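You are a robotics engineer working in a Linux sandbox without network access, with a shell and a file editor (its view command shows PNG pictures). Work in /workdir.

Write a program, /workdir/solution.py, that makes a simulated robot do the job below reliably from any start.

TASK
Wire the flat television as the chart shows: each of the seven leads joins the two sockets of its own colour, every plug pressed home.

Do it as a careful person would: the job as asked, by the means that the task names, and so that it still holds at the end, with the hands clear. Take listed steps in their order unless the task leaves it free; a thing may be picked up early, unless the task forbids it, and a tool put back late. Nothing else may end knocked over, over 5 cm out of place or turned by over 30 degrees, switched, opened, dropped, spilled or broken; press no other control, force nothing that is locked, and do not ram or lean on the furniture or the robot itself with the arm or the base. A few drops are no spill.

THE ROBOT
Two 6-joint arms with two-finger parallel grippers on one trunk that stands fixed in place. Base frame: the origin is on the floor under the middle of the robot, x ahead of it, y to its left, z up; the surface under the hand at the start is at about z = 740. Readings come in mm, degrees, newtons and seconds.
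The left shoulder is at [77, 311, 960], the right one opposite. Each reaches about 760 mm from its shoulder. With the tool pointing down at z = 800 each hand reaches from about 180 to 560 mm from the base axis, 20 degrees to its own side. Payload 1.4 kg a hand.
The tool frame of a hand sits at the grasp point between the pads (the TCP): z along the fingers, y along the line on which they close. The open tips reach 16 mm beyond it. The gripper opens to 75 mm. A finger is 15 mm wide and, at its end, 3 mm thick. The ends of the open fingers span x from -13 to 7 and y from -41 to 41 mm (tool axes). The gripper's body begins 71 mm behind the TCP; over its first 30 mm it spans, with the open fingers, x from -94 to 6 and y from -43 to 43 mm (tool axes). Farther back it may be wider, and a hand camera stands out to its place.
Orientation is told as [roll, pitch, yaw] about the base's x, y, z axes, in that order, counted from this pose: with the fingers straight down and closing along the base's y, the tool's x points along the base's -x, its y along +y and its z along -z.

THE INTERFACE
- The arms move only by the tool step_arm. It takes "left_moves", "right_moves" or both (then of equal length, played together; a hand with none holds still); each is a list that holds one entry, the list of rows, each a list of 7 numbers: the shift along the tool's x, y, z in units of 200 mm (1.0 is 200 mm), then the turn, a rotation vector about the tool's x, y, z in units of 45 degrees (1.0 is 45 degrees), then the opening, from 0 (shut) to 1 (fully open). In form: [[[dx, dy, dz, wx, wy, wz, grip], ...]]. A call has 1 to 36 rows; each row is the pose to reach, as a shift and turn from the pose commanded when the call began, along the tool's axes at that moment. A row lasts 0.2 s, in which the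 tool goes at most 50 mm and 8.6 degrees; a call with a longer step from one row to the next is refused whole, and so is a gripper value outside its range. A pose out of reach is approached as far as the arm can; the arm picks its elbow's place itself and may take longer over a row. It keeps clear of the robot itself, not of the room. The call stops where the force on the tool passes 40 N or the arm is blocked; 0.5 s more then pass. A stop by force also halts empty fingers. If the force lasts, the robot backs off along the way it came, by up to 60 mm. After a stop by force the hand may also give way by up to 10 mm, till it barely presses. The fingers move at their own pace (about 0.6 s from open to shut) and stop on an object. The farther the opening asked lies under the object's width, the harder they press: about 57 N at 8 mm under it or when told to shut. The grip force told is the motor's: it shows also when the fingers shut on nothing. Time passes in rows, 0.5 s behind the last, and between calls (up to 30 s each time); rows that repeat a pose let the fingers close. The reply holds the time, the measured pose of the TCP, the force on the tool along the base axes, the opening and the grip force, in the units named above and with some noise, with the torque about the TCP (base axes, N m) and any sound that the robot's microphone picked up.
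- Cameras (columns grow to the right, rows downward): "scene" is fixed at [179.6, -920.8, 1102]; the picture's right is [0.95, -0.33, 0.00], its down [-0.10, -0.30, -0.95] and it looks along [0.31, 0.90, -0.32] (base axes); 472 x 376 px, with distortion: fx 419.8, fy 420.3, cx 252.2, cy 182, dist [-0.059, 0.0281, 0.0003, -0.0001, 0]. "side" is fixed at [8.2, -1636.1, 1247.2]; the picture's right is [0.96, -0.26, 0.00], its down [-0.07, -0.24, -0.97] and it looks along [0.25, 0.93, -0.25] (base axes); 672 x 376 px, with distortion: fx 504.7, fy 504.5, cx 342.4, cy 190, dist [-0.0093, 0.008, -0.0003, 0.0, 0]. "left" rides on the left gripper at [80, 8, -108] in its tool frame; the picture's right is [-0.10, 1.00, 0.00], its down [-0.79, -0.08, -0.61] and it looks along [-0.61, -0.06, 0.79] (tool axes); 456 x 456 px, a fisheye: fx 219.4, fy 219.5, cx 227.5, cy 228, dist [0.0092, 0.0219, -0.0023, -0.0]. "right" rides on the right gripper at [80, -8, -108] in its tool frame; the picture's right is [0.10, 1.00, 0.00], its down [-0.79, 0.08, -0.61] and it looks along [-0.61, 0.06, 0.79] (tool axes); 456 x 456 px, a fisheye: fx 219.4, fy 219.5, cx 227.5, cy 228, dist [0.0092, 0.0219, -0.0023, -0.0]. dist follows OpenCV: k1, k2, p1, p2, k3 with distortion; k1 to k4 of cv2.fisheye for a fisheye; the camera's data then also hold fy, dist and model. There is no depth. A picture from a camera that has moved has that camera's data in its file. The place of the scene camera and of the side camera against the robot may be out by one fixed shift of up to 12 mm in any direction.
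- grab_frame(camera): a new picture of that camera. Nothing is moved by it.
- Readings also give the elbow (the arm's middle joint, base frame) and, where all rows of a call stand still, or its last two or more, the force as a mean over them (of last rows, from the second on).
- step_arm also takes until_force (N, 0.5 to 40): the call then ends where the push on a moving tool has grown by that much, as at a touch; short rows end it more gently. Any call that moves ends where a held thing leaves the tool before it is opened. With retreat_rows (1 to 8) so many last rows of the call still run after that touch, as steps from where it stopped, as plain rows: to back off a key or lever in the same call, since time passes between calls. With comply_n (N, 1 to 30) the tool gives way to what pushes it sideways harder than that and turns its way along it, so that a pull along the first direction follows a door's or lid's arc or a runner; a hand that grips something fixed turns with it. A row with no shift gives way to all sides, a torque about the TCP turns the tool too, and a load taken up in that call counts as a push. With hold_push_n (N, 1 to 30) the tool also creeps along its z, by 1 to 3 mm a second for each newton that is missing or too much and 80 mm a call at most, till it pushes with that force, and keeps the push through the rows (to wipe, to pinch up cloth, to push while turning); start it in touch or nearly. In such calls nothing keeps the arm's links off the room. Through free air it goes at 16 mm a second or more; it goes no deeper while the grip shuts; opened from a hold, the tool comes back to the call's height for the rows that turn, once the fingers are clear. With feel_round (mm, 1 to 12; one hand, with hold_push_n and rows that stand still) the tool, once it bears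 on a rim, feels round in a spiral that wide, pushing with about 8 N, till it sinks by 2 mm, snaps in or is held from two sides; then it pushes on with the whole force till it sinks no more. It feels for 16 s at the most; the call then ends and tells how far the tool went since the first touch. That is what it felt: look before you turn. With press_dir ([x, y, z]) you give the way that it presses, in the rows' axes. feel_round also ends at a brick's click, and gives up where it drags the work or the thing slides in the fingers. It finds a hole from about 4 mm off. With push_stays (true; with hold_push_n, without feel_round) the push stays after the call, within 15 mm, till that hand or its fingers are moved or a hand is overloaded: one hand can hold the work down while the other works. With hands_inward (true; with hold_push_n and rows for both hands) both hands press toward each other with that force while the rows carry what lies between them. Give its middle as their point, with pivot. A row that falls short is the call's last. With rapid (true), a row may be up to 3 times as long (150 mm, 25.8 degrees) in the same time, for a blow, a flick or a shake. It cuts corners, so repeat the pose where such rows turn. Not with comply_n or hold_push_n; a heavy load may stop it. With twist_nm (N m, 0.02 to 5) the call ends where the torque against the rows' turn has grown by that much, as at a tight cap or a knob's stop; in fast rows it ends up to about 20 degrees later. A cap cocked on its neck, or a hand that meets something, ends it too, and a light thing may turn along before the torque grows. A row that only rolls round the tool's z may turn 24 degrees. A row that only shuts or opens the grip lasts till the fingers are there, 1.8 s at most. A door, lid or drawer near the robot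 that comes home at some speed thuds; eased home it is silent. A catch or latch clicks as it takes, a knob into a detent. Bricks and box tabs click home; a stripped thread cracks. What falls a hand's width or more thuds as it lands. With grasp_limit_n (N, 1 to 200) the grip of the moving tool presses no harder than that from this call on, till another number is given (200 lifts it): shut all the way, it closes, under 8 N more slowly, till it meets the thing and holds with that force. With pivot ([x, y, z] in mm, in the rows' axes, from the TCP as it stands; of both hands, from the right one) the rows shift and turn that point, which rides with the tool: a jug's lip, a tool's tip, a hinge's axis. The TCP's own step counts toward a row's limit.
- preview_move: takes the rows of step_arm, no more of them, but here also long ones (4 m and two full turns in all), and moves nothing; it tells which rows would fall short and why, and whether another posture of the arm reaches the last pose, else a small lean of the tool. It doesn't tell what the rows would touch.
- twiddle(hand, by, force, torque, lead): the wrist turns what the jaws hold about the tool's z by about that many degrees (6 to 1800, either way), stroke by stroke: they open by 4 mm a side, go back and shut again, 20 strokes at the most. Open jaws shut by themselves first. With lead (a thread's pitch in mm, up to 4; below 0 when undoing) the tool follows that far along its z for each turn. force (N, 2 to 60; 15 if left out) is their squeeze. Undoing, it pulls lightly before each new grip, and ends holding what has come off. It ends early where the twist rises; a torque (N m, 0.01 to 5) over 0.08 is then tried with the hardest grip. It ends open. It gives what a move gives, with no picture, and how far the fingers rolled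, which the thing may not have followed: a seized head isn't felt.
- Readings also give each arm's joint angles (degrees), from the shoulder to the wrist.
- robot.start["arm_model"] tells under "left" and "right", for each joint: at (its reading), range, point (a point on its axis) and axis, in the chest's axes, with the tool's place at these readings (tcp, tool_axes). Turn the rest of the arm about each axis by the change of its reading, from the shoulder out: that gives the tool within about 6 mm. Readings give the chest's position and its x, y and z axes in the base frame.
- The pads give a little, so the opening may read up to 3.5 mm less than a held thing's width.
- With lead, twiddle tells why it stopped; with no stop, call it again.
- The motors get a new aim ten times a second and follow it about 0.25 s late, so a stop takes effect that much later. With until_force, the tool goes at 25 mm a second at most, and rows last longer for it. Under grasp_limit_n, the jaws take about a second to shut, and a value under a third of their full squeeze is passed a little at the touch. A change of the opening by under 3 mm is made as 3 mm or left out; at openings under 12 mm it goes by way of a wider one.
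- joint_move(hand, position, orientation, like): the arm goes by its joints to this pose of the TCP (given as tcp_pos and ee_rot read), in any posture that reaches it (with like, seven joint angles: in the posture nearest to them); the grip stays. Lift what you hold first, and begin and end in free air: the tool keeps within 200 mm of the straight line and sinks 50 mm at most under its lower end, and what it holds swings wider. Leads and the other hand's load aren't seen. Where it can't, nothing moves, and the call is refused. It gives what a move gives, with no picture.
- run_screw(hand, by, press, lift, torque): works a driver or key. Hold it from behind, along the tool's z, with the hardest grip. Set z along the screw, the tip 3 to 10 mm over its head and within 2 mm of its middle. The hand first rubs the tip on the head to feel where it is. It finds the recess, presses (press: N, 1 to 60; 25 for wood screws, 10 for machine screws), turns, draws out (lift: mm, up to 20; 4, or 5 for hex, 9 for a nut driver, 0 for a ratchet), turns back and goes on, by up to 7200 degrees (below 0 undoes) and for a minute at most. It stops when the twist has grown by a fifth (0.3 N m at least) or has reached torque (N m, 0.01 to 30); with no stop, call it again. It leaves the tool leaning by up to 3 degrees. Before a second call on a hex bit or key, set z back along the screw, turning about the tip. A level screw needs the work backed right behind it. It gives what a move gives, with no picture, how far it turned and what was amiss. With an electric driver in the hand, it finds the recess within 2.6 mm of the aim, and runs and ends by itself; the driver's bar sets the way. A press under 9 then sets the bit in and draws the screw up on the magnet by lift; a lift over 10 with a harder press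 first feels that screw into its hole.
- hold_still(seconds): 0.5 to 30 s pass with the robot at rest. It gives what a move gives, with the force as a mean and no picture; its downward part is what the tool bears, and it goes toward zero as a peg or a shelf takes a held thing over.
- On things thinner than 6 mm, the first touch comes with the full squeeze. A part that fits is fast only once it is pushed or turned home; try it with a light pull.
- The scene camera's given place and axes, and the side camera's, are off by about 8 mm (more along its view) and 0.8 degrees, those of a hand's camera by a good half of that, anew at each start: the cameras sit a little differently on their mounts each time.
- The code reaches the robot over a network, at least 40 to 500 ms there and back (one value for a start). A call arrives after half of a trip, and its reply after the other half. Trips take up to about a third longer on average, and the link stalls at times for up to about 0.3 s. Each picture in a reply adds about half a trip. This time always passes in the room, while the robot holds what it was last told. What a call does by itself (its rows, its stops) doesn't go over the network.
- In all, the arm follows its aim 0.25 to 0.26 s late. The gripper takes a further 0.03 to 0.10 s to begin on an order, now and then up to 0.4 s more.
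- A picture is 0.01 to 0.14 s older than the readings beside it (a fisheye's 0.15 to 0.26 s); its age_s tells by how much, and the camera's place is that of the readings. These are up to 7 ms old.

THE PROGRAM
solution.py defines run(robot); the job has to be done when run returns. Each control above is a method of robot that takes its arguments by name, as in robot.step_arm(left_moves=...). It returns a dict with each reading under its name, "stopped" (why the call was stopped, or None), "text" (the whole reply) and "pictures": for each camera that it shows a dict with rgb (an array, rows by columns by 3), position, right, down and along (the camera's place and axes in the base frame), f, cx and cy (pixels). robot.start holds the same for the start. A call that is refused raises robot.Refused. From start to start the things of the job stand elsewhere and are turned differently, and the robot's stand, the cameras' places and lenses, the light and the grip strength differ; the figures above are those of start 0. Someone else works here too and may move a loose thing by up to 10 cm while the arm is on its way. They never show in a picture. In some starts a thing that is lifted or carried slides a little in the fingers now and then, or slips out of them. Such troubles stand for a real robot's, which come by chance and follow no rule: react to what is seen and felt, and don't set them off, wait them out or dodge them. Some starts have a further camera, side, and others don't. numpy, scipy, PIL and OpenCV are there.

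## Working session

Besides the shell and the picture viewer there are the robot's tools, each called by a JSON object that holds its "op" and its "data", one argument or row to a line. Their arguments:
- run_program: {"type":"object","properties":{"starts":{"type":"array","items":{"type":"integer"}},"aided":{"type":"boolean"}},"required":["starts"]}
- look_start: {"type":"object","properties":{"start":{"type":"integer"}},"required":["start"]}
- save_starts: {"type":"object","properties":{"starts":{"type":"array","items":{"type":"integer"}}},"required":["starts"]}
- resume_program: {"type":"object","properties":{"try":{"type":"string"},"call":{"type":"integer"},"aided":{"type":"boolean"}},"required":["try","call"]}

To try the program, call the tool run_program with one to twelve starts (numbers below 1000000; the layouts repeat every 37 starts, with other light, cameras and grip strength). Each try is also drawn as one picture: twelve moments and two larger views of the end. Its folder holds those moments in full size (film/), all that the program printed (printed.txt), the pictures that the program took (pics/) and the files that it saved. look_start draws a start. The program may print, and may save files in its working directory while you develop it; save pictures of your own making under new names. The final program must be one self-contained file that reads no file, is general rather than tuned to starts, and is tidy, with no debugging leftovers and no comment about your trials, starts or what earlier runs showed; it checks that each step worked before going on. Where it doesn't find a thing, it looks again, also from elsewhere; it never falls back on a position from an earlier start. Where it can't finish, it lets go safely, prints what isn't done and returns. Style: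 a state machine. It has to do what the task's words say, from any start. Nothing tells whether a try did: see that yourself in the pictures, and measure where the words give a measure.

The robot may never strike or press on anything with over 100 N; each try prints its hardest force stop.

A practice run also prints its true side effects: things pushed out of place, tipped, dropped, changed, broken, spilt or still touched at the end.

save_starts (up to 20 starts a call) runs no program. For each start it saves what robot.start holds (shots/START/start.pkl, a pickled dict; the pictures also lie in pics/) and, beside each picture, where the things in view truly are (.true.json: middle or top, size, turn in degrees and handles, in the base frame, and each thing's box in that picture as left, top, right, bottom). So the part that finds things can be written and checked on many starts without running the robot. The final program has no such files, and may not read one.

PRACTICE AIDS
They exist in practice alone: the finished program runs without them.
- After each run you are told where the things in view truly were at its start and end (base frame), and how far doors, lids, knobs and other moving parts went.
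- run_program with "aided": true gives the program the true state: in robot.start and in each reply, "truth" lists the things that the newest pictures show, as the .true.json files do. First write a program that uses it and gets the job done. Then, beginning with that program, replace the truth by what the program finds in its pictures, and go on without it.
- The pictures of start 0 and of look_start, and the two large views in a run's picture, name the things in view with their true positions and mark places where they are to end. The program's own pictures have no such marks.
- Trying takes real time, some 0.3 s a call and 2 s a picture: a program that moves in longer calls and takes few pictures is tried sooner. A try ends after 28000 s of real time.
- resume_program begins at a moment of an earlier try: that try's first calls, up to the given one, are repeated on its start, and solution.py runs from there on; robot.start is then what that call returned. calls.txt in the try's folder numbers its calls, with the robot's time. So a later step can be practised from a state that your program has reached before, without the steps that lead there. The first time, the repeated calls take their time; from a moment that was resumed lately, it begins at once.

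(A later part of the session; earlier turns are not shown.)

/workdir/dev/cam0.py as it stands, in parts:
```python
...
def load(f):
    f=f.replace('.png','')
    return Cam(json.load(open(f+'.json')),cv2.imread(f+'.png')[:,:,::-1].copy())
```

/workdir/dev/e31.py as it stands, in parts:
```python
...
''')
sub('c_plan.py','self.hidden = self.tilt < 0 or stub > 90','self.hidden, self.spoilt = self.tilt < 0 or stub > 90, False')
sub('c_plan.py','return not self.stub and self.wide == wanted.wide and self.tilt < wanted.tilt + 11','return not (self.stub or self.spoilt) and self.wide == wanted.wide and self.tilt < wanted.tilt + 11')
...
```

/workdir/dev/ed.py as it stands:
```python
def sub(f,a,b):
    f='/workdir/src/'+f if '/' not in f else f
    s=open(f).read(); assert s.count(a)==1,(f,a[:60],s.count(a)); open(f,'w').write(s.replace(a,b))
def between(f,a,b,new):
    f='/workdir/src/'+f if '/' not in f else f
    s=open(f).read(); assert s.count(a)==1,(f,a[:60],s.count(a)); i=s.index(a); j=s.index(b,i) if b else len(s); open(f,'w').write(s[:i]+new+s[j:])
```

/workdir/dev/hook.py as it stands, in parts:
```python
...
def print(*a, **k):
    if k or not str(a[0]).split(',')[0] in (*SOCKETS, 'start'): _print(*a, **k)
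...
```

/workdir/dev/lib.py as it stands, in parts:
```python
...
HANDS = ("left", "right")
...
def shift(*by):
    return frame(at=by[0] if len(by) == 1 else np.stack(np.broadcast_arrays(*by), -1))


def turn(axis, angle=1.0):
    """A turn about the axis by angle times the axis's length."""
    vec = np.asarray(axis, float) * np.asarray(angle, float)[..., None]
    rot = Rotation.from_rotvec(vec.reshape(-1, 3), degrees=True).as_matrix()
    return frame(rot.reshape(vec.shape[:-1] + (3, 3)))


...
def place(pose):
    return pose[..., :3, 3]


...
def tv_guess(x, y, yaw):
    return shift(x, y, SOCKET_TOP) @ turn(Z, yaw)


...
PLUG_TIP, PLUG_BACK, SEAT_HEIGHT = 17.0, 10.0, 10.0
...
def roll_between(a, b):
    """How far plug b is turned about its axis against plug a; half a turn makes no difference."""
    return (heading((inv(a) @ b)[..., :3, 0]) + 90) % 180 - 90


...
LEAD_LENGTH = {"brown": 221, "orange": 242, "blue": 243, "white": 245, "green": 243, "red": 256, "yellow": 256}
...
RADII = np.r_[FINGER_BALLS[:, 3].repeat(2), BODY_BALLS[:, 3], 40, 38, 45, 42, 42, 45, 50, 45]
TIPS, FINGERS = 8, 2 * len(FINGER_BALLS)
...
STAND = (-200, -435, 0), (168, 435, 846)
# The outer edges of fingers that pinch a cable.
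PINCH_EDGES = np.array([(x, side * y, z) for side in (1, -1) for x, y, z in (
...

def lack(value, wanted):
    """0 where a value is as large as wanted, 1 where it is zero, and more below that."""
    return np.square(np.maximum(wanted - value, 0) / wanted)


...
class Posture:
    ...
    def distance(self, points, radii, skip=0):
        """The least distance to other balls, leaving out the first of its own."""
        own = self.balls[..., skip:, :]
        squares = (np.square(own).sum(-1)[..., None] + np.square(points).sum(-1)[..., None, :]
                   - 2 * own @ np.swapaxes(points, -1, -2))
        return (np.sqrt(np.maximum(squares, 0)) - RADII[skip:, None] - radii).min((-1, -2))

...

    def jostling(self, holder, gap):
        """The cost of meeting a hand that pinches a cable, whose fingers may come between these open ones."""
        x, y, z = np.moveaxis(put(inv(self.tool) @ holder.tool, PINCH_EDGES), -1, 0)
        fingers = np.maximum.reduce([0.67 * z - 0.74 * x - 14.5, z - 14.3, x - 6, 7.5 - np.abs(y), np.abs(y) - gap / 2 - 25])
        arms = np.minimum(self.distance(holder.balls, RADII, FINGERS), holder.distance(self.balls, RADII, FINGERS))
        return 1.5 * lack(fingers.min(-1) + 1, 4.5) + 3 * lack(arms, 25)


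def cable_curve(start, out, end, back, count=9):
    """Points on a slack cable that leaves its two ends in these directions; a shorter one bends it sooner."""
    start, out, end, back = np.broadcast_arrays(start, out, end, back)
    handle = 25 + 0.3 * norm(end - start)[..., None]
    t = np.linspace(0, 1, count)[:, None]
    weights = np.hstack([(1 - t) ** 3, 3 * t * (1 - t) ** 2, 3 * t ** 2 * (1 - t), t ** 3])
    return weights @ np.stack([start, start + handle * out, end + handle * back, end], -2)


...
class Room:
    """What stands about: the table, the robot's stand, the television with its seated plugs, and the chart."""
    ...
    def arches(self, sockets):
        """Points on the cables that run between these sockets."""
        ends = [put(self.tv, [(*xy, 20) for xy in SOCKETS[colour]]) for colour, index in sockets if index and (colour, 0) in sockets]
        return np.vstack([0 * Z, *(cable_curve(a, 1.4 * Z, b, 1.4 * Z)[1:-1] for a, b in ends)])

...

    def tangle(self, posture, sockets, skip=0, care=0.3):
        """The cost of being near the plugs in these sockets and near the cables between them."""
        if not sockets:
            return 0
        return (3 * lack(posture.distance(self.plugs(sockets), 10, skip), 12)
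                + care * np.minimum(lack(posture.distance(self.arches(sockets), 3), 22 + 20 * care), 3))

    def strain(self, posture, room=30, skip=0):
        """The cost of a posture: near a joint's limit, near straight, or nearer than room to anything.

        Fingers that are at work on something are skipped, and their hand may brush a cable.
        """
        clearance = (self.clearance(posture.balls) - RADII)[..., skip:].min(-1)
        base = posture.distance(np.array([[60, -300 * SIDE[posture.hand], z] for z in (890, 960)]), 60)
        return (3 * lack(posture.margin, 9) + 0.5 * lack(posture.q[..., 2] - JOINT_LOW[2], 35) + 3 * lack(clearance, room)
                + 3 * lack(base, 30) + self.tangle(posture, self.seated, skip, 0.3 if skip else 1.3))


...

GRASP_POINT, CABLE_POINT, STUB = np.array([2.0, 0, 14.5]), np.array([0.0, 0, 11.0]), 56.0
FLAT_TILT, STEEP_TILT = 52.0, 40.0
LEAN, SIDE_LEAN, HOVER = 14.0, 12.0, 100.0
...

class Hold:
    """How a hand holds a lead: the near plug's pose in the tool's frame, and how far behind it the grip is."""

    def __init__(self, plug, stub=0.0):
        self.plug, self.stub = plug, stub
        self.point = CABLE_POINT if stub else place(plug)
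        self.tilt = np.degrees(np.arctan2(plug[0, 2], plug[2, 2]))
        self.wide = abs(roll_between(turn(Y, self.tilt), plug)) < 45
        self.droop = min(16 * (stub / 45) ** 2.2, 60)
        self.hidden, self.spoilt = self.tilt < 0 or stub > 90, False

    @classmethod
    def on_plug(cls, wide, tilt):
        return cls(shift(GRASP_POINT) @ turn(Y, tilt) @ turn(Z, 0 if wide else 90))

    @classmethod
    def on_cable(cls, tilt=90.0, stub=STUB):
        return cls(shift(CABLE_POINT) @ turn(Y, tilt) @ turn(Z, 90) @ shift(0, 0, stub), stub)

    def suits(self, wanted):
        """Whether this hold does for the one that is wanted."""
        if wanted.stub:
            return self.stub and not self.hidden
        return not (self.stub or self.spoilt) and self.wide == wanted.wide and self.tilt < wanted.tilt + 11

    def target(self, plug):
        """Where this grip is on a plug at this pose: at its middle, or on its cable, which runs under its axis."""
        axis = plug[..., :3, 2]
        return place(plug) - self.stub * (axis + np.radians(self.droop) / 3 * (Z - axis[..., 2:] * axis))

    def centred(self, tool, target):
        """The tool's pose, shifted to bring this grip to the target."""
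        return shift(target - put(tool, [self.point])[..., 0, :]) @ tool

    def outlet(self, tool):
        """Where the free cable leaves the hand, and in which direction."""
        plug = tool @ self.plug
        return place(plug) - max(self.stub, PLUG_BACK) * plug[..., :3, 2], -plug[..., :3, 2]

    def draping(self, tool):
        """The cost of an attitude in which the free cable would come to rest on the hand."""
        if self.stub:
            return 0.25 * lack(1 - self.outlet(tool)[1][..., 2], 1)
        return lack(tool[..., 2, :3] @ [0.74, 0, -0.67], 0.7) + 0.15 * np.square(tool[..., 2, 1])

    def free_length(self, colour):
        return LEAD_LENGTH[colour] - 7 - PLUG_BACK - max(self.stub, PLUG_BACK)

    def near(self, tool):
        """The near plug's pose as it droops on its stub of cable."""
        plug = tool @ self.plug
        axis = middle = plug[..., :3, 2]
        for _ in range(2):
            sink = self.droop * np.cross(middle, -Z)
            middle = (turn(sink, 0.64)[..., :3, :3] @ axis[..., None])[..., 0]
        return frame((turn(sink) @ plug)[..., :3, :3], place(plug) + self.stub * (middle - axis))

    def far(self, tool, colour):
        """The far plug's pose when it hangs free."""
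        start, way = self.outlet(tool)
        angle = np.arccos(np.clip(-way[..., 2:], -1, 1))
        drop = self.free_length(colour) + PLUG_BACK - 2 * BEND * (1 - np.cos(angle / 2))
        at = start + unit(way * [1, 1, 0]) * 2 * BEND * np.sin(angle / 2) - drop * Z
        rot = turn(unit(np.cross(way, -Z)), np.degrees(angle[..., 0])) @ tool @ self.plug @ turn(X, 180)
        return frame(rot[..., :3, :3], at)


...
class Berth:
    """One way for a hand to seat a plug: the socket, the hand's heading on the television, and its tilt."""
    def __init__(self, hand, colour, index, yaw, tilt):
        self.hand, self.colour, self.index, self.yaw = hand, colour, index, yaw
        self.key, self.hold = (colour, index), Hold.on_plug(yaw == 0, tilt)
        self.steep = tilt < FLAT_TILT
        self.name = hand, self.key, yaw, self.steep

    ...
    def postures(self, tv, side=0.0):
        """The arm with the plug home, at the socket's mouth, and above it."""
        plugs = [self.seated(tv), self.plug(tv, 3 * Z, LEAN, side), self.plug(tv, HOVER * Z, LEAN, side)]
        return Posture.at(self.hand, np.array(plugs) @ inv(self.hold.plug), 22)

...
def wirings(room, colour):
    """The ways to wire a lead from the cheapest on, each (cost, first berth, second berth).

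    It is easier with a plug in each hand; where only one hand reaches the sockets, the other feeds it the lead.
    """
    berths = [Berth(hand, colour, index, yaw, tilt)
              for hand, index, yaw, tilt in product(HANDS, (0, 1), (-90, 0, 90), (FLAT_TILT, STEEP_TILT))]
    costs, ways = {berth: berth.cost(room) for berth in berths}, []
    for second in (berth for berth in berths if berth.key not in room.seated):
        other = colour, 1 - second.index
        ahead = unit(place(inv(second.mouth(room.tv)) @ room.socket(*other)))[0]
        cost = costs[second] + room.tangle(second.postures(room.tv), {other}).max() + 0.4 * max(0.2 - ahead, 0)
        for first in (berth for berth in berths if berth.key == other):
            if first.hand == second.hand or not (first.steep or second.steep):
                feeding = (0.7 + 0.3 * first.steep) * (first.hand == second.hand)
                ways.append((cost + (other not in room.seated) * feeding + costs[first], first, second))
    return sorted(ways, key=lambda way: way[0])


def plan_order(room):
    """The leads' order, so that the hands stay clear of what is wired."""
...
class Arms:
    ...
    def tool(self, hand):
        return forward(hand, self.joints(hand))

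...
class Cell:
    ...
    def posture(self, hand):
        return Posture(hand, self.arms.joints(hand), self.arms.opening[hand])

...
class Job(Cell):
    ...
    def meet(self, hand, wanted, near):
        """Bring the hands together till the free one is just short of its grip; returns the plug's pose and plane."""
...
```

```bash
cd /workdir && cat src/b_see.py | sed -n 400,606p; cat dev/x4.py; cat build.sh
```

```text
        slope = slope - lit @ np.linalg.solve(normal, weighted @ slope)
        pull = np.swapaxes(slope * weight.T[..., None], 1, 2) / 2
        away, stiffness = untwist(inv(prior) @ pose), 1 / np.square(spread)
        step = np.linalg.solve((pull @ slope).sum(0) + np.diag(stiffness),
                               1.5 * (pull @ residual.T[..., None]).sum(0)[:, 0] - stiffness * away)
        mismatch = (self.free @ (np.log1p(misfit) + np.log(variance / noise).sum(1) / 8)
                    + (ridge * np.square(shades - usual)).sum() / 4 + 2 * np.square(away) @ stiffness)
        return pose @ twist(step), mismatch


def spaced(spread, step, most=np.inf):
    count = int(min(1.7 * spread, most) / step + 0.5)
    return step * np.arange(-count, count + 1)


class PlugScan:
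    """Rates sketches of a plug, slid over a picture, by the run of the edges and by the colour inside."""
    INSIDE, RIM = np.array([(x, y, z) for x in (-4, 4) for y in (-5, 5) for z in (-7, -2, 2, 7)], float), 150

    def __init__(self, view, colour):
        if colour in HUES:
            tint = view.cues[..., CUES.index(colour)] - 0.7
        else:
            tint = -view.cues[..., :len(HUES)].max(-1) - ramp(view.cues[..., CUES.index("dark")], 0.7, 1)
        maps = np.moveaxis(np.dstack([view.grain, tint]) * view.free, -1, 0)
        self.view, self.maps = view, np.pad(maps, ((0, 0), (self.RIM,) * 2, (self.RIM,) * 2))

    def rate(self, pose, slides=np.zeros((1, 2), int)):
        points, tangent, _, _ = PLUG_SKETCH.outline(self.view, pose, False)
        uv = self.view.project(put(pose, np.vstack([points, self.INSIDE])))
        grain = np.round(heading(self.view.project(put(pose, points + tangent)) - uv[:len(points)]) * GRAINS / 180) % GRAINS
        u, v = np.clip(uv + 0.5, 0, np.array(self.view.rgb.shape[1::-1]) - 1).astype(int).T + self.RIM
        spots = np.ravel_multi_index((np.r_[grain, [GRAINS] * len(self.INSIDE)].astype(int), v, u), self.maps.shape)
        group = np.r_[np.abs(tangent[:, 2]), [2] * len(self.INSIDE)] == np.arange(3)[:, None]
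        weights = (group / np.maximum(group.sum(1, keepdims=True), 1)).astype(np.float32)
        across, along, tint = weights @ self.maps.take(spots[:, None] + slides @ [1, self.maps.shape[2]])
        return np.sqrt(np.maximum(across, 0.02) * np.maximum(along, 0.02)) + 0.6 * tint

    def search(self, prior, spread):
        """The pose of the best sketch among many of different sizes and turns."""
        view, width, swing = self.view, spread[:3].max(), spread[3:5].max()
        distance, way, middle = norm(place(prior) - view.eye), unit(place(prior) - view.eye), view.project(place(prior))
        scale = width * view.focal[0] / distance
        slides = np.stack(np.meshgrid(*[spaced(1.6 * scale, 2, self.RIM - 2)] * 2), -1).reshape(-1, 2)
        best = -np.inf, prior
        for roll, depth, tilt in product(spaced(spread[5], 26, 85), spaced(width, 0.09 * distance), spaced(swing, 9)):
            rot = (turn(way, tilt) @ prior @ turn(Z, roll))[:3, :3]
            score = self.rate(frame(rot, place(prior) + depth * way), slides)
            score -= 0.01 * (np.square(norm(slides) / scale) + np.square([roll / spread[5], depth / width, tilt / swing]).sum())
            if score.max() > best[0]:
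                best = score.max(), frame(rot, view.eye + (distance + depth) * view.ray(middle + slides[score.argmax()]))
        return best[1]


def find_plug(view, colour, prior, spread):
    """A plug's pose near a prior (spread: along and about the plug's axes), and how well it fits (0 to 1)."""
    model, spread, pose = PLUGS[colour], np.array(spread, float), prior
    scan = PlugScan(view, colour) if spread[:3].max() > 3 else None
    if scan:
        pose = scan.search(prior, spread)
    patch, guesses = PlugPatch(view, colour, pose), [pose]
    pose = pose @ turn(Z, roll_between(pose, prior))
    depths = (-8, 0, 8) if spread[:3].max() > 8 else (-4, 0, 4)
    for roll in np.arange(-90, 90, 18.0):
        for depth in depths if abs(roll) < 2.5 * spread[5] else ():
            start = shift(depth * unit(place(pose) - view.eye)) @ pose @ turn(Z, roll)
            guess, _ = view.fit(model.outline, start, prior @ turn(Z, roll), np.minimum(spread, 12), (4, 3, 2, 1.5))
            if all(norm(untwist(inv(other) @ guess) / np.repeat([1.5, 5], 3)) > 1 for other in guesses):
                guesses.append(guess)
    for keep, steps in ((4, 1), (2, 3), (1, 3), (1, 4)):
        ranked = []
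        for guess in guesses:
            for _ in range(steps):
                guess, mismatch = patch.improve(guess, prior, spread)
            ranked.append((mismatch, guess))
        guesses = [guess for _, guess in sorted(ranked, key=lambda entry: entry[0])[:keep]]
    found = view.fit(model.outline, guesses[0], guesses[0], np.full(6, 0.05), (1.5,))[1]
    return guesses[0], (found + scan.rate(guesses[0])[0]) / 2 if scan else found


def is_plugged(view, colour, socket):
    """Whether a picture shows a plug home in this socket."""
    seated = socket @ shift(SEAT_HEIGHT * Z) @ DOWN
    if not view.sees(view.project(place(seated)[None]))[0]:
        return False
    return find_plug(view, colour, seated, (1, 1, 1, 2, 2, 2))[1] > 0.4


def fit_offsets(sightings, tv):
    """Each arm's joint offsets and the television's pose, from (hand, joints, television in the tool's frame)."""
    def residuals(x):
        errors = [untwist(inv(tv_guess(*x[:3]) @ inv(seen)) @ forward(hand, q + x[3:].reshape(2, 6)[HANDS.index(hand)]))
                  for hand, q, seen in sightings]
        return np.r_[(errors / np.repeat([1.5, 0.4], 3)).ravel(), x[3:] / np.tile([2, 0.8, 0.8, 2.5, 2, 2], 2)]

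    x = least_squares(residuals, np.r_[place(tv)[:2], heading(tv[:3, 0]), np.zeros(12)], loss="soft_l1").x
    return dict(zip(HANDS, x[3:].reshape(2, 6))), tv_guess(*x[:3])


# ---------------------------------------------------------------- leads lying about

LEAD_LENGTH = {"brown": 221, "orange": 242, "blue": 243, "white": 245, "green": 243, "red": 256, "yellow": 256}
TRACE_STEP = 7.0


def level(angle):
    """Level unit vectors with these headings."""
    angle = np.radians(angle)
    return np.stack([np.cos(angle), np.sin(angle), np.zeros_like(angle)], -1)


def colour_at(view, colour, points):
    uv = view.project(points)
    return sample(view.cues, uv, CUES.index(colour)) * view.sees(uv)


def plug_likeness(view, colour, points):
    """How much a plug of this colour seems to lie at each point."""
    ring = level(np.arange(0, 360, 30.0))
    core, edge, around = (points[..., None, :] + radius * ring for radius in (4, 11, 24))
    likeness = np.sort(colour_at(view, colour, core), -1)[..., 2:].mean(-1)
    likeness -= np.sort(colour_at(view, colour, around), -1)[..., 9]
    if colour in ("orange", "brown"):
        chroma = np.ptp(sample(view.rgb, view.project(np.concatenate([core, edge], -2))), axis=-1).max(-1)
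        chroma /= np.median(sample(view.rgb, view.project(around))[..., 1], -1) + 0.05
        likeness *= ramp(chroma, *((0.5, 0.7) if colour == "orange" else (0.7, 0.5)))
    return ramp(likeness, 0, 0.2 if colour == "white" else 0.6)


def cable_likeness(view, colour, points, across):
    """How much a cable of this colour seems to run through each point."""
    if colour == "brown":
        # So thin, brown shows little hue; but no other cable is both warmer and less red than the ground.
        uv = view.project(points + np.multiply.outer([0, 6, -6], across))
        on, *beside = np.log(sample(view.rgb, uv) + 0.05)
        red, green, blue = np.moveaxis(on - beside, -1, 0)
        ridge = np.minimum((red - blue) / 0.1, (0.25 * (red - blue) - red) / 0.1) * ramp(red - green - 1.2 * (green - blue), 0.2, 0.05)
        return np.tanh(np.maximum(ridge, 0)).mean(0) ** 2 * view.sees(uv[0])
    offsets = (0, 5, -5, 11, -11) if colour == "white" else (0, 5, -5)
    on, *beside = colour_at(view, colour, points + np.multiply.outer(offsets, across))
    return np.tanh(np.maximum(on - np.sort(beside, 0)[len(beside) // 2], 0) / (0.1 if colour == "white" else 0.3))


def flat_ground(points):
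    return points * [1, 1, 0] + TABLE_Z * Z


def trace_cable(view, colour, plug, whole, ground):
    """The likeliest course of a cable that leaves this plug, whole or a stretch, and its score (0 to 1)."""
    angle = np.arange(0, 360, 4.0)
    paths, score = np.tile(plug - 5 * Z, (len(angle), 1, 1)), np.zeros(len(angle))
    steps = round((LEAD_LENGTH[colour] - 5 if whole else 90) / TRACE_STEP)
    for step in range(steps):
        bends = np.array([-16, -7, 0, 7, 16]) if step > 1 else np.zeros(1)
        angle, score = (angle[:, None] + bends).ravel(), (score[:, None] - (bends / 35) ** 2).ravel()
        paths = np.repeat(paths, len(bends), 0)
        head = ground(paths[:, -1] + TRACE_STEP * level(angle)) + 4 * Z
        paths = np.concatenate([paths, head[:, None]], 1)
        if 1 < step < steps - 2:
            score += cable_likeness(view, colour, head, level(angle + 90))
            order = np.argsort(-score)
            _, first = np.unique(np.round(np.c_[head[:, :2] / 1.2, angle / 8])[order], axis=0, return_index=True)
            keep = order[np.sort(first)[:250]]
            paths, angle, score = paths[keep], angle[keep], score[keep]
    score = score / (steps - 4)
    if whole:
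        ends = paths[:, -1, None] + 5 * Z + level(angle)[:, None] * [[-7], [0], [7]]
        score *= 0.7 + 0.3 * plug_likeness(view, colour, ends).max(1)
    return paths[np.argmax(score)], score.max()


def find_lead(view, colour, allowed, ground=flat_ground, whole=True, decoys=()):
    """A lying lead's course from a plug on, and its score.

    allowed(points) tells where it may lie, and ground(points) sets points down on what lies under them.
    It starts within an arm's reach, and not at one of the decoys, which proved to be something else.
    """
    grid = np.stack(np.meshgrid(np.arange(130, 800, 3.0), np.arange(-700, 740, 3.0), 0, indexing="ij"), -1)
    grid = ground(grid[:, :, 0]) + 9 * Z
    smooth = ndimage.uniform_filter(colour_at(view, colour, grid), 3)
    spots = grid[(smooth > ndimage.uniform_filter(smooth, 13) + 0.06) & allowed(grid)]
    likeness = plug_likeness(view, colour, spots) * (np.hypot(spots[:, 0] - 60, np.abs(spots[:, 1]) - 300) < 590)
    for decoy in decoys:
        likeness = likeness * (norm(spots - decoy) > 25)
    best = None, 0.0
    for _ in range(5):
        if likeness.max(initial=0) < 0.3 or best[1] > 0.9:
            break
        near = norm(spots - spots[np.argmax(likeness)])
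        plug = np.average(spots[near < 16], 0, likeness[near < 16] ** 3)
        path, score = trace_cable(view, colour, plug, whole, ground)
        score *= (0.6 + 0.4 * likeness.max()) * (allowed(path).mean() if whole else 1)
        best = max(best, (path, score), key=lambda found: found[1])
        likeness = likeness * (near > 20)
    return best


def clutter(view, colour, points):
    """How much of other leads lies at each point of the table."""
    uv = view.project(points)
    cues = sample(view.cues, uv)
    others = [i for i, name in enumerate(HUES) if HUES[name] != HUES.get(colour)]
    white = cues[..., CUES.index("white")]
    white = ramp(white - np.median(white), 0.1, 0.25) * (colour != "white")
    return np.maximum(cues[..., others].max(-1) * (cues[..., CUES.index(colour)] < 0.5 + (colour == "white")), white) * view.sees(uv)


_po = plan_order
def plan_order(room):
    p = _po(room); log(p, J[0].arms.offset); return p
FAILS = [0]
_enter, _bear = Job.enter, Job.bear
def bear(s, *stages):
    if FAILS[0] not in (2, 3) or len(stages) != 5: return _bear(s, *stages)
    log(' DIAG')
    for st in (stages[:1], stages[1:2], stages[2:4]):
        _bear(s, *st); s.sight()
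    return _bear(s, stages[4])
def enter(s, aim, leans):
    r = _enter(s, aim, leans); FAILS[0] = 0 if r else FAILS[0] + 1; return r
Job.enter, Job.bear = enter, bear
def run(robot):
    CAP[0] = 340
    devrun(robot, lambda j: j.run())
#!/bin/bash
cd /workdir; cat src/[a-w]_*.py > dev/lib.py
if [ -z "$1" ]; then cat dev/lib.py src/z_run.py > solution.py; else cat dev/lib.py dev/hook.py $1 > solution.py; fi
python -m py_compile solution.py; python -m pyflakes solution.py 2>/dev/null | head
```

```bash
cd /workdir/dev && ls -t | head -30 && cat tu.py tq.py tr.py ts.py ed.py | cut -c1-220; cat hook.py | head -70 | cut -c1-200
```

```text
ts.py
lib.py
x4.py
hook.py
tu.py
tr.py
t10.py
x3.py
tq.py
e31.py
e30.py
src_025
t9.py
feas2.py
x2.py
tp2.py
tp.py
src_024b
feas3.py
tw.py
tl.py
feas.py
t8.py
e1.py
t7.py
t6.py
src_024
sq.py
t5.py
oor.py
from u import *
import warnings; warnings.simplefilter('ignore')
class FA:
    def __init__(s): s.t={}; s.opening={h:2 for h in HANDS}
    def tool(s,h): return s.t[h]
    def joints(s,h): return inverse(h,s.t[h])[0]
import lib
T=pickle.load(open('tvs.pkl','rb'))
c=Cell.__new__(Cell); c.arms=FA()
_o=lib.optimise
def A(t): return np.r_[place(t),attitude_angles(t)].astype(int)
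for k in map(int,sys.argv[1:]):
  for Tk in ('left',):
    c.room=Room(); c.room.tv=tv_guess(*T[k]); c.colour='green'; w=Hold.on_plug(False,52); P=OTHER[Tk]
    c.holds={Tk:w}; c.arms.t=dict(PARK)
    for up in ((.2,0,-.98),(.5,0,-.86),(.74,0,-.67),(.95,0,-.3),(.6,.6,-.5),(.6,-.6,-.5),(.3,.5,-.8),(.3,-.5,-.8)):
        up=unit(np.array(up))
        Hold.draping=lambda s,tool: 3*np.square(tool[...,2,:3]-up).sum(-1)
        best=[]
        for yaw in (-150,-75,0,75):
            t=turn(Z,yaw)@frame(Rotation.align_vectors([Z],[up])[0].as_matrix())
            def op(cost,centre,spread,n): return _o(cost,np.r_[centre[:3],attitude_angles(t)],spread,80)
            lib.optimise=op
            best.append(c.plan_offer(Tk,w,False,None))
        cost,tool,plug,pose=min(best,key=lambda b:b[0])
        c.arms.t={Tk:tool,P:pose@shift(0,0,-70)}
        g=''.join(str(int(min(c.plan_grip(P,w,plug@turn(Z,r),False)[0]*5,9))) for r in range(0,180,20))
        print(k,up.round(1),f'{cost:.2f}',A(tool),tool[2,:3].round(1),inverse(Tk,tool)[0].round(),g,'plug',place(plug).round())
from u import *
class FA:
    def __init__(s): s.t={}; s.opening={h:2 for h in HANDS}
    def tool(s,h): return s.t[h]
    def joints(s,h): return inverse(h,s.t[h])[0]
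T=pickle.load(open('tvs.pkl','rb'))
c=Cell.__new__(Cell); c.arms=FA()
def nm(b): return f'{b.hand[0]}{b.index}{"w" if b.hold.wide else "+-"[b.yaw<0]}{"s"*b.steep}'
for k in map(int,sys.argv[1:]):
    c.room=Room(); c.room.tv=tv_guess(*T[k]); t0=time.process_time(); order=plan_order(c.room); print(k,np.round(T[k]),f'{time.process_time()-t0:.1f}s')
    for col in order:
        c.colour=col; cost,a,b=wirings(c.room,col)[0]; out=f'  {col[:3]} {nm(a)} {nm(b)} {cost:.2f}'
        P=OTHER[a.hand]; c.arms.t=dict(PARK)
        for h,hold,w in [(P,Hold.on_cable(),a.hold)]+[(a.hand,a.hold,b.hold)]*(a.hand!=b.hand):
            c.holds={h:hold}
            cost,tool,plug,pose=c.plan_offer(h,w,False,None); c.arms.t={h:tool,OTHER[h]:pose@shift(0,0,-70)}
            g=[c.plan_grip(OTHER[h],w,plug@turn(Z,r),False)[0] for r in range(0,180,20)]
            out+=f' | {cost:.2f} {np.r_[place(tool),attitude_angles(tool)].astype(int)} dr{hold.draping(tool):.2f} '+''.join(str(int(min(x*5,9))) for x in g)
        print(' '.join(out.split())); c.room.seated|={a.key,b.key}
from u import *
import lib
T=pickle.load(open('tvs.pkl','rb'))
care=float(sys.argv[1])
def tangle(self, posture, sockets, skip=0, _=None):
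    if not sockets: return 0
    return (3 * lack(posture.distance(self.plugs(sockets), 10, skip), 12) + care * np.minimum(lack(posture.distance(self.arches(sockets), 3), 28), 3))
Room.tangle=tangle
def nm(b): return f'{b.hand[0]}{b.index}{"w" if b.hold.wide else "+-"[b.yaw<0]}{"s"*b.steep}'
for k in T:
    r=Room(); r.tv=tv_guess(*T[k]); out=f'{k}:'; same=0
    for col in plan_order(r):
        cost,a,b=wirings(r,col)[0]
        d=min(x.postures(r.tv).distance(r.arches(r.seated),3).min() for x in (a,b))
        out+=f' {col[:2]} {nm(a)}{nm(b)}'+(f'({d:.0f})' if d<20 else ''); same+=a.hand==b.hand; r.seated|={a.key,b.key}
    print(out,'same',same)
from u import *
class FA:
    def __init__(s): s.t={}; s.opening={h:2 for h in HANDS}
    def tool(s,h): return s.t[h]
    def joints(s,h): return inverse(h,s.t[h])[0]
import lib
T=pickle.load(open('tvs.pkl','rb'))
c=Cell.__new__(Cell); c.arms=FA()
_o=lib.optimise; last=[]
def op(*a):
    r=_o(*a); last.append(r); return r
lib.optimise=op
def A(t): return np.r_[place(t),attitude_angles(t)].astype(int)
for k in map(int,sys.argv[1:]):
  for P in HANDS:
   for wide in (False,True):
    c.room=Room(); c.room.tv=tv_guess(*T[k]); c.colour='green'; w=Hold.on_plug(wide,52); Tk=OTHER[P]
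    hold=Hold.on_cable(90-180*wide); c.holds={P:hold}; c.arms.t=dict(PARK)
    cost,tool,plug,pose=c.plan_offer(P,w,False,None); c.arms.t={P:tool,Tk:pose}; c.holds[Tk]=w
    cost2,tool2,plug2,pose2=c.plan_offer(Tk,w,False,None)
    last.clear(); t0=time.process_time(); s,way=c.plan_stretch(P,tool2,False); x,cs=min(last,key=lambda r:r[1]); t0=time.process_time()-t0
    c.arms.t={Tk:tool2,P:pose2@shift(0,0,-70)}; del c.holds[P]
    g=''.join(str(int(min(c.plan_grip(P,w,plug2@turn(Z,r),False)[0]*5,9))) for r in range(0,180,20))
    print(k,P[0],'hid' if wide else 'vis',f'{cost:.2f}',A(tool),'|',f'{cost2:.2f}',A(tool2),'up',tool2[2,:3].round(1),g,f'| {cs:.2f}',A(s),'dip',round(np.degrees(np.arcsin(-unit(way)[2]))),x[2:4].round(),f'{t0:.1f}s')
def sub(f,a,b):
    f='/workdir/src/'+f if '/' not in f else f
    s=open(f).read(); assert s.count(a)==1,(f,a[:60],s.count(a)); open(f,'w').write(s.replace(a,b))
def between(f,a,b,new):
    f='/workdir/src/'+f if '/' not in f else f
    s=open(f).read(); assert s.count(a)==1,(f,a[:60],s.count(a)); i=s.index(a); j=s.index(b,i) if b else len(s); open(f,'w').write(s[:i]+new+s[j:])


# ---- development hooks
import pickle, time, traceback
np.set_printoptions(precision=1, suppress=True, linewidth=200)
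LOGF = open('log.txt', 'w'); LOOKS = []; J = [None]; NCALL = [0]; CAP = [99999]; WALL = Counter()
def log(*a):
    t = J[0].arms.reading['time_s'] if J[0] else 0
    print(f'{t:6.1f} #{NCALL[0]}', *a, file=LOGF, flush=True)
class Proxy:
    def __init__(s, r): s.r = r; s.start = r.start; s.Refused = r.Refused; s.truth = r.start.get('truth')
    def __getattr__(s, n):
        def f(**k):
            if NCALL[0] >= CAP[0]: raise KeyError('cap')
            t0 = time.time(); rep = getattr(s.r, n)(**k); NCALL[0] += 1; WALL[n] += time.time() - t0; WALL['n' + n] += 1
            if rep.get('truth'): s.truth = rep['truth']
            odd = [l for l in rep['text'].split('\n') if l and not l.startswith(('time_s', 'left_', 'right_', 'chest', 'stops so far', 'left joints allow', 'right joints allow', 'head pan'))]
            if odd and n != 'grab_frame': log('   TEXT', n, odd)
            return rep
        return f
_look = Arms.look
def look(s, h):
    v = _look(s, h); p = dict(s.picture); p['rgb'] = None
    v.rec = dict(n=NCALL[0], h=h, pic=p, tool=v.tool, mount=s.mount[h], gap=v.gap, bal=s.balance[h], fits=[], truth=s.robot.truth, state=STATE[0], colour=J[0].colour, tv=J[0].room.tv)
    LOOKS.append(v.rec); return v
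Arms.look = look
_fp = find_plug
def find_plug(view, colour, prior, spread):
    pose, f = _fp(view, colour, prior, spread); view.rec['fits'].append(('plug', colour, prior, np.array(spread), pose, f))
    T = [np.array(t['centre']) for t in view.rec['truth'] or [] if t['name'] == colour + ' plug']
    c = put(pose, [(0, 0, 3.5)])[0]
    log('   plug', view.rec['h'][0], f'{f:.2f}', 'in tool', place(inv(view.tool) @ pose), round(Hold(inv(view.tool) @ pose).tilt), round(roll_between(turn(Y, Hold(inv(view.tool) @ pose).tilt), inv(vie
    return pose, f
_fl = find_lead
def find_lead(view, colour, *a, **k):
    p, sc = _fl(view, colour, *a, **k); view.rec['fits'].append(('lead', colour, p, sc))
    if sc > .3: log('   lead', colour, round(sc, 2), p[0], p[-1])
    return p, sc
_ft = find_tv
def find_tv(view, *a):
    p, f = _ft(view, *a); view.rec['fits'].append(('tv', p, f)); log('   tv', round(f, 2), untwist(p)); return p, f
_op = optimise
def optimise(cost, centre, *a):
    t = time.process_time(); x, c = _op(cost, centre, *a)
    if c > .3: log('   opt', len(x), round(c, 2), x if len(x) < 7 else '', round(time.process_time() - t, 1))
    return x, c
STATE = ['']
def wrap(cls, name, after=None, state=False):
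    f = getattr(cls, name)
    def g(s, *a, **k):
        if state: STATE[0] = name; log(name.upper(), s.colour, s.hand, s.berth.name if s.berth and name != 'recover' else '', {h: (round(v.stub), round(v.tilt)) for h, v in s.holds.items()})
        try: r = f(s, *a, **k)
        except Setback as e:
            if state: log('SETBACK', e)
            raise
        if after: after(s, r, *a)
        return r
    g.__name__ = name; setattr(cls, name, g)
for n in ('survey', 'fetch', 'straighten', 'hand_over', 'take_hanging', 'take_stub', 'seat', 'release', 'unplug', 'lay_down', 'recover', 'finish', 'inspect'):
    if hasattr(Job, n): wrap(Job, n, state=True)
def true_plug(j, near):
    T = [t for t in j.arms.robot.truth or [] if t['name'] == j.colour + ' plug']
    return min(T, key=lambda t: norm(np.array(t['centre']) - near)) if T else None
def _sight(s, r):
    b = s.berth
    LOOKS[-1]['fits'].append(('tv', s.seen_tv, 1)); LOOKS[-1]['berth'] = (b.hand, b.colour, b.index, b.yaw, b.hold.tilt)
    pl = s.arms.tool(b.hand) @ s.holds[b.hand].plug
    p = inv(b.mouth(s.seen_tv)) @ pl @ inv(inv(b.mouth(s.seen_tv)) @ frame(b.seated(s.seen_tv)[:3, :3]))
    t = true_plug(s, place(pl))
    log('  tip', r[0], 'h %.1f' % r[1], 'rot', untwist(p)[3:], *(('true', b.mouth(s.seen_tv)[:3, :3].T @ (t['centre'] + 13.5 * pl[:3, 2] - place(b.mouth(s.seen_tv))), t['yaw'], t['tilt']) if t else ()
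```

```bash
cd /workdir && cp -r src dev/src_028 && cat dev/u.py | head -20 && cat > dev/e32.py <<'EOF'
from ed import *
f='c_plan.py'
between(f,"# The outer edges of fingers that pinch a cable.","\n\ndef lack","")
between(f,"    def jostling(self, holder, gap):","\n\ndef cable_curve",'''    def jostling(self, other):
        """The same, for hands whose fingers are to meet."""
        return 3 * lack(np.minimum(self.distance(other.balls, RADII, FINGERS), other.distance(self.balls, RADII, FINGERS)), 25)
''')
sub(f,"def tangle(self, posture, sockets, skip=0, care=0.3):","def tangle(self, posture, sockets, skip=0, room=28):")
sub(f,"+ care * np.minimum(lack(posture.distance(self.arches(sockets), 3), 22 + 20 * care), 3))","+ 1.2 * np.minimum(lack(posture.distance(self.arches(sockets), 3), room), 3))")
sub(f,"self.tangle(posture, self.seated, skip, 0.3 if skip else 1.3))","self.tangle(posture, self.seated, skip, 28 if skip else 48))")
sub(f,"Fingers that are at work on something are skipped, and their hand may brush a cable.","Fingers that are at work on something are skipped, and their hand may come closer to the cables.")
between(f,"GRASP_POINT, CABLE_POINT, STUB","FLAT_TILT, STEEP_TILT",'''# In the tool's frame: the middle of a plug that is held by its body or by its tongue, and a pinched cable.
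BODY_POINT, TONGUE_POINT, CABLE_POINT = np.array([(2, 0, 14.5), (17.5, 0, 8), (0, 0, 11)])
''')
between(f,"class Hold:","    def far(self",'''class Hold:
    """How a hand holds a lead: the near plug's pose in the tool's frame, and the stub of cable between the two.

    A plug is seated with a hold on its body.  One that is held by its tongue leaves its body free for the other hand.
    """

    def __init__(self, plug, stub=0.0):
        self.plug, self.stub, self.spoilt = plug, stub, False
        self.tilt = np.degrees(np.arctan2(plug[0, 2], plug[2, 2]))
        self.wide = abs(roll_between(turn(Y, self.tilt), plug)) < 45
        self.part = "cable" if stub else "body" if self.tilt > 0 else "tongue"

    @classmethod
    def on_body(cls, wide, tilt):
        return cls(shift(BODY_POINT) @ turn(Y, tilt) @ turn(Z, 0 if wide else 90))

    @classmethod
    def on_tongue(cls):
        return cls(shift(TONGUE_POINT) @ turn(Y, -90) @ turn(Z, 90))

    @classmethod
    def on_cable(cls, tilt, stub):
        return cls(shift(CABLE_POINT) @ turn(Y, tilt) @ turn(Z, 90) @ shift(0, 0, stub), stub)

    def suits(self, wanted):
        """Whether this hold does for the one that is wanted."""
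        alike = self.part == "tongue" or self.wide == wanted.wide and self.tilt < wanted.tilt + 11
        return self.part == wanted.part and alike and not self.spoilt

    def outlet(self, tool):
        """Where the free cable leaves the hand, and in which direction."""
        plug = tool @ self.plug
        return place(plug) - max(self.stub, PLUG_BACK) * plug[..., :3, 2], -plug[..., :3, 2]

    def draping(self, tool):
        """The cost of an attitude in which the free cable would come to rest on the hand."""
        if self.part == "body":
            return lack(tool[..., 2, :3] @ [0.74, 0, -0.67], 0.7) + 0.15 * np.square(tool[..., 2, 1])
        return 0.25 * lack(1 - self.outlet(tool)[1][..., 2], 1)

    def free_length(self, colour):
        return LEAD_LENGTH[colour] - 7 - PLUG_BACK - max(self.stub, PLUG_BACK)

    def near(self, tool):
        """The near plug's middle, as it droops on its stub."""
        return place(tool @ self.plug) - np.square(self.stub) / 200 * Z

''')
sub(f,"Hold.on_plug(yaw == 0, tilt)","Hold.on_body(yaw == 0, tilt)")
sub(f,'''            if first.hand == second.hand or not (first.steep or second.steep):
                feeding = (0.7 + 0.3 * first.steep) * (first.hand == second.hand)
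                ways.append((cost + (other not in room.seated) * feeding + costs[first], first, second))''',
'''            if other in room.seated or not first.steep and (first.hand == second.hand or not second.steep):
                feeding = 0.5 * (first.hand == second.hand and other not in room.seated)
                ways.append((cost + feeding + costs[first], first, second))''')
EOF
cd dev && python e32.py && cd .. && cat src/[a-w]_*.py > dev/lib.py && cd dev && cat > tr.py <<'EOF'
from u import *
import lib
T=pickle.load(open('tvs.pkl','rb'))
def nm(b): return f'{b.hand[0]}{b.index}{"w" if b.hold.wide else "+-"[b.yaw<0]}{"s"*b.steep}'
for k in T:
    r=Room(); r.tv=tv_guess(*T[k]); out=f'{k}:'; same=0
    for col in plan_order(r):
        cost,a,b=wirings(r,col)[0]
        d=min(x.postures(r.tv).distance(r.arches(r.seated),3).min() for x in (a,b))
        out+=f' {col[:2]} {nm(a)}{nm(b)}'+(f'({d:.0f})' if d<20 else '')+(f'[{cost:.1f}]' if cost>1.5 else ''); same+=a.hand==b.hand; r.seated|={a.key,b.key}
    print(out,'same',same)
EOF
python tr.py
```

```text
import sys,pickle,json,glob,os,time; sys.path.insert(0,'/workdir/dev')
from lib import *
np.set_printoptions(precision=2,suppress=True,linewidth=220)
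def tool_of(r,h): return frame(Rotation.from_euler('xyz',r[h+'_ee_rot'],degrees=True).as_matrix(),r[h+'_tcp_pos'])@DOWN
def cam_of(p):
    u,_,v=np.linalg.svd(np.array([p['right'],p['down'],p['along']],float).T); return frame(u@v,p['position'])
def start(s): return pickle.load(open(f'/workdir/shots/{s}/start.pkl','rb'))
def nominal(h):
    s=SIDE[h]; u,_,v=np.linalg.svd(np.array([[-.0975*s,.995,0],[-.787,-.077*s,-.612],[-.609,-.06*s,.791]]).T); return frame(u@v,[80,8*s,-108])
def crop(v,c,r,sc,pts=(),gain=150):
    M=np.array([[sc,0,-(c[0]-r)*sc],[0,sc,-(c[1]-r)*sc]],float); im=cv2.warpAffine(v.rgb,M,(int(2*r*sc),)*2,flags=cv2.INTER_CUBIC)
    im=np.clip(im*gain,0,255).astype(np.uint8)[:,:,::-1].copy()
    for uv,col in pts:
        for p in np.atleast_2d(uv)@M[:,:2].T+M[:,2]: cv2.circle(im,(int(p[0]*16),int(p[1]*16)),14,col,-1,cv2.LINE_AA,4)
    return im
def label(im,t):
    for i,l in enumerate(str(t).split('\n')):
        cv2.putText(im,l,(3,13+14*i),0,.45,(0,0,0),3); cv2.putText(im,l,(3,13+14*i),0,.45,(255,255,255),1)
    return im
def sheet(ims,n,f='/workdir/v/a.png'):
0: bl l1wr0+ gr r1+l0- ye r1+r0+ or l1wl0w wh l1-l0-(8) br r0+l1-(17) re l0-r1w(19) same 3
1: wh r1+l0- re r0+l1- gr r0+r1+(6)[2.2] bl r0+l1- ye r1+r0+ or l1-l0- br l0-l1-s same 4
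2: gr r1+l0- wh l1-l0-(8) re r0+l1-(20) bl r0+l1- ye r1+r0+ or l1-l0- br l0-l1- same 4
3: gr r1+l0- wh l1-l0-(8) re r0+l1-(20) bl r0+l1- ye r1+r0+ or l1-l0- br l0-l1-s[1.7] same 4
4: bl l1wr0+ gr r1+l0- ye r1+r0+ or l1wl0- wh l1-l0-(8) br r0+l1-(17) re l0-r1w(19) same 3
5: gr r1+l0- wh l1-l0-(8) re r0+l1-(20) bl r0+l1- ye r1+r0+ or l1-l0- br l0-l1-s same 4
6: re r0+l1- br l0-r1+ wh r0+r1+ gr r0+r1+(6) bl r0+l1- ye r1+r0+ or l1-l0- same 4
7: gr r1+l0- wh l1-l0-(8) re r0+l1-(20) bl r0+l1- ye r1+r0+ or l1-l0- br l0-l1-s same 4
8: bl l1wr0w or l1wl0w re l1wr0w wh r1+l0- gr r0+r1+(6) ye r1+l0w br l0-l1- same 3
9: bl l1wr0+ or l1wl0w re l1wr0w wh r1+l0- gr r0+r1+(6) ye r1+r0+ br l0-l1-s same 4
10: bl l1wr0+ or l1wl0- re l1wr0w wh r1+l0- gr r0+r1+(6) ye r1+r0+ br l0-l1- same 4
11: bl r1wr0+ or l1wl0w re l1wr0w wh r1+l0- gr r0+r1+(6) ye r1+r0+ br l0-l1- same 5
12: bl l1wr0w re r0wl1- wh r1+l0- gr r0+r1+(6) or l1-l0- ye r1+l0w br l0-l1- same 3
13: gr r1+l0- wh l1-l0-(8) re r0+l1-(20) bl r0+l1- ye r1+r0+ or l1-l0- br l0-l1-s[2.6] same 4
14: gr r1+l0- wh l1-l0-(8) re r0+l1-(20) bl r0+l1- ye r1+r0+ or l1-l0- br l0-l1-s same 4
15: bl l1wr0+ or l1wl0- re l1wr0w wh r1+l0- gr r0+r1+(6) ye r1+r0+ br l0-l1- same 4
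16: gr r1+l0- wh l1-l0-(8) re r0+l1-(20) bl r0+l1- ye r1+r0+ or l1-l0- br l0-l1- same 4
17: bl l1wr0+ gr r1+l0- ye r1+r0+ or l1wl0- wh l1-l0-(8) br r0+l1-(17) re l0-r1w(19) same 3
18: re r0+l1- bl r0+l1- or l1-l0-s br l0-l1+s[15.7] wh r0+r1+ gr r0+r1+(6) ye r1+r0+ same 5
19: gr r1+l0- wh l1-l0-(8) re r0+l1-(20) bl r0+l1- ye r1+r0+ or l1-l0- br l0-l1- same 4
```

```bash
cd /workdir/dev && cat > tv1.py <<'EOF'
from u import *
T=pickle.load(open('tvs.pkl','rb'))
print({k:np.round(v).astype(int).tolist() for k,v in T.items()})
def nm(b): return f'{b.hand[0]}{b.index}{"w" if b.hold.wide else "+-"[b.yaw<0]}{"s"*b.steep}'
for k,col in ((18,'brown'),(18,'orange'),(13,'brown'),(3,'brown'),(1,'green'),(1,'yellow'),(6,'yellow')):
    r=Room(); r.tv=tv_guess(*T[k])
    bs=[Berth(h,col,i,y,t) for h,i,y,t in product(HANDS,(0,1),(-90,0,90),(52,40))]
    print(k,col,[f'{nm(b)}:{b.cost(r):.1f}' for b in bs if b.cost(r)<25])
EOF
python tv1.py
```

```text
{0: [447, -19, -10], 1: [306, 53, 2], 2: [414, 23, 2], 3: [396, 101, -3], 4: [417, -1, -8], 5: [399, 107, -1], 6: [357, 38, 10], 7: [402, 128, 4], 8: [489, 50, 1], 9: [489, 77, -5], 10: [444, 26, -6], 11: [474, -28, -14], 12: [468, 89, 7], 13: [426, 137, 1], 14: [399, 98, 2], 15: [474, 26, 2], 16: [399, 89, 10], 17: [438, -13, -2], 18: [345, 155, 2], 19: [402, 26, -3]}
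18 brown ['l0-:14.3', 'l0-s:0.6', 'l0+:18.6', 'l0+s:0.9', 'l1-s:19.6', 'l1+:23.6', 'l1+s:0.7']
18 orange ['l0-:4.3', 'l0-s:0.5', 'l0w:2.3', 'l0ws:0.9', 'l0+:3.6', 'l0+s:0.5', 'l1-:0.0', 'l1-s:0.5', 'l1w:0.4', 'l1ws:0.8', 'l1+s:7.3']
13 brown ['l0-:0.9', 'l0-s:0.5', 'l0w:2.1', 'l0ws:0.9', 'l0+:9.3', 'l0+s:0.6', 'l1-:20.6', 'l1-s:1.2', 'l1+:9.6', 'l1+s:0.5']
3 brown ['l0-:0.4', 'l0-s:0.5', 'l0w:5.2', 'l0ws:1.0', 'l0+:17.2', 'l0+s:1.2', 'l1-:18.0', 'l1-s:0.8', 'l1+:20.3', 'l1+s:1.0']
1 green ['l0-:1.5', 'l0-s:1.3', 'l1-:0.0', 'l1-s:0.5', 'r0+:0.9', 'r0+s:1.0', 'r1+:0.0', 'r1+s:0.5']
1 yellow ['l0-:0.7', 'l0-s:0.8', 'l1-:0.0', 'l1-s:0.5', 'r0+:0.2', 'r0+s:0.7', 'r1+:0.0', 'r1+s:0.5']
6 yellow ['l0-:0.0', 'l0-s:0.5', 'l1-:0.0', 'l1-s:0.5', 'l1w:0.4', 'l1ws:11.8', 'r0+:0.0', 'r0+s:0.5', 'r1-s:18.8', 'r1w:1.3', 'r1ws:0.9', 'r1+:0.0', 'r1+s:0.5']
```

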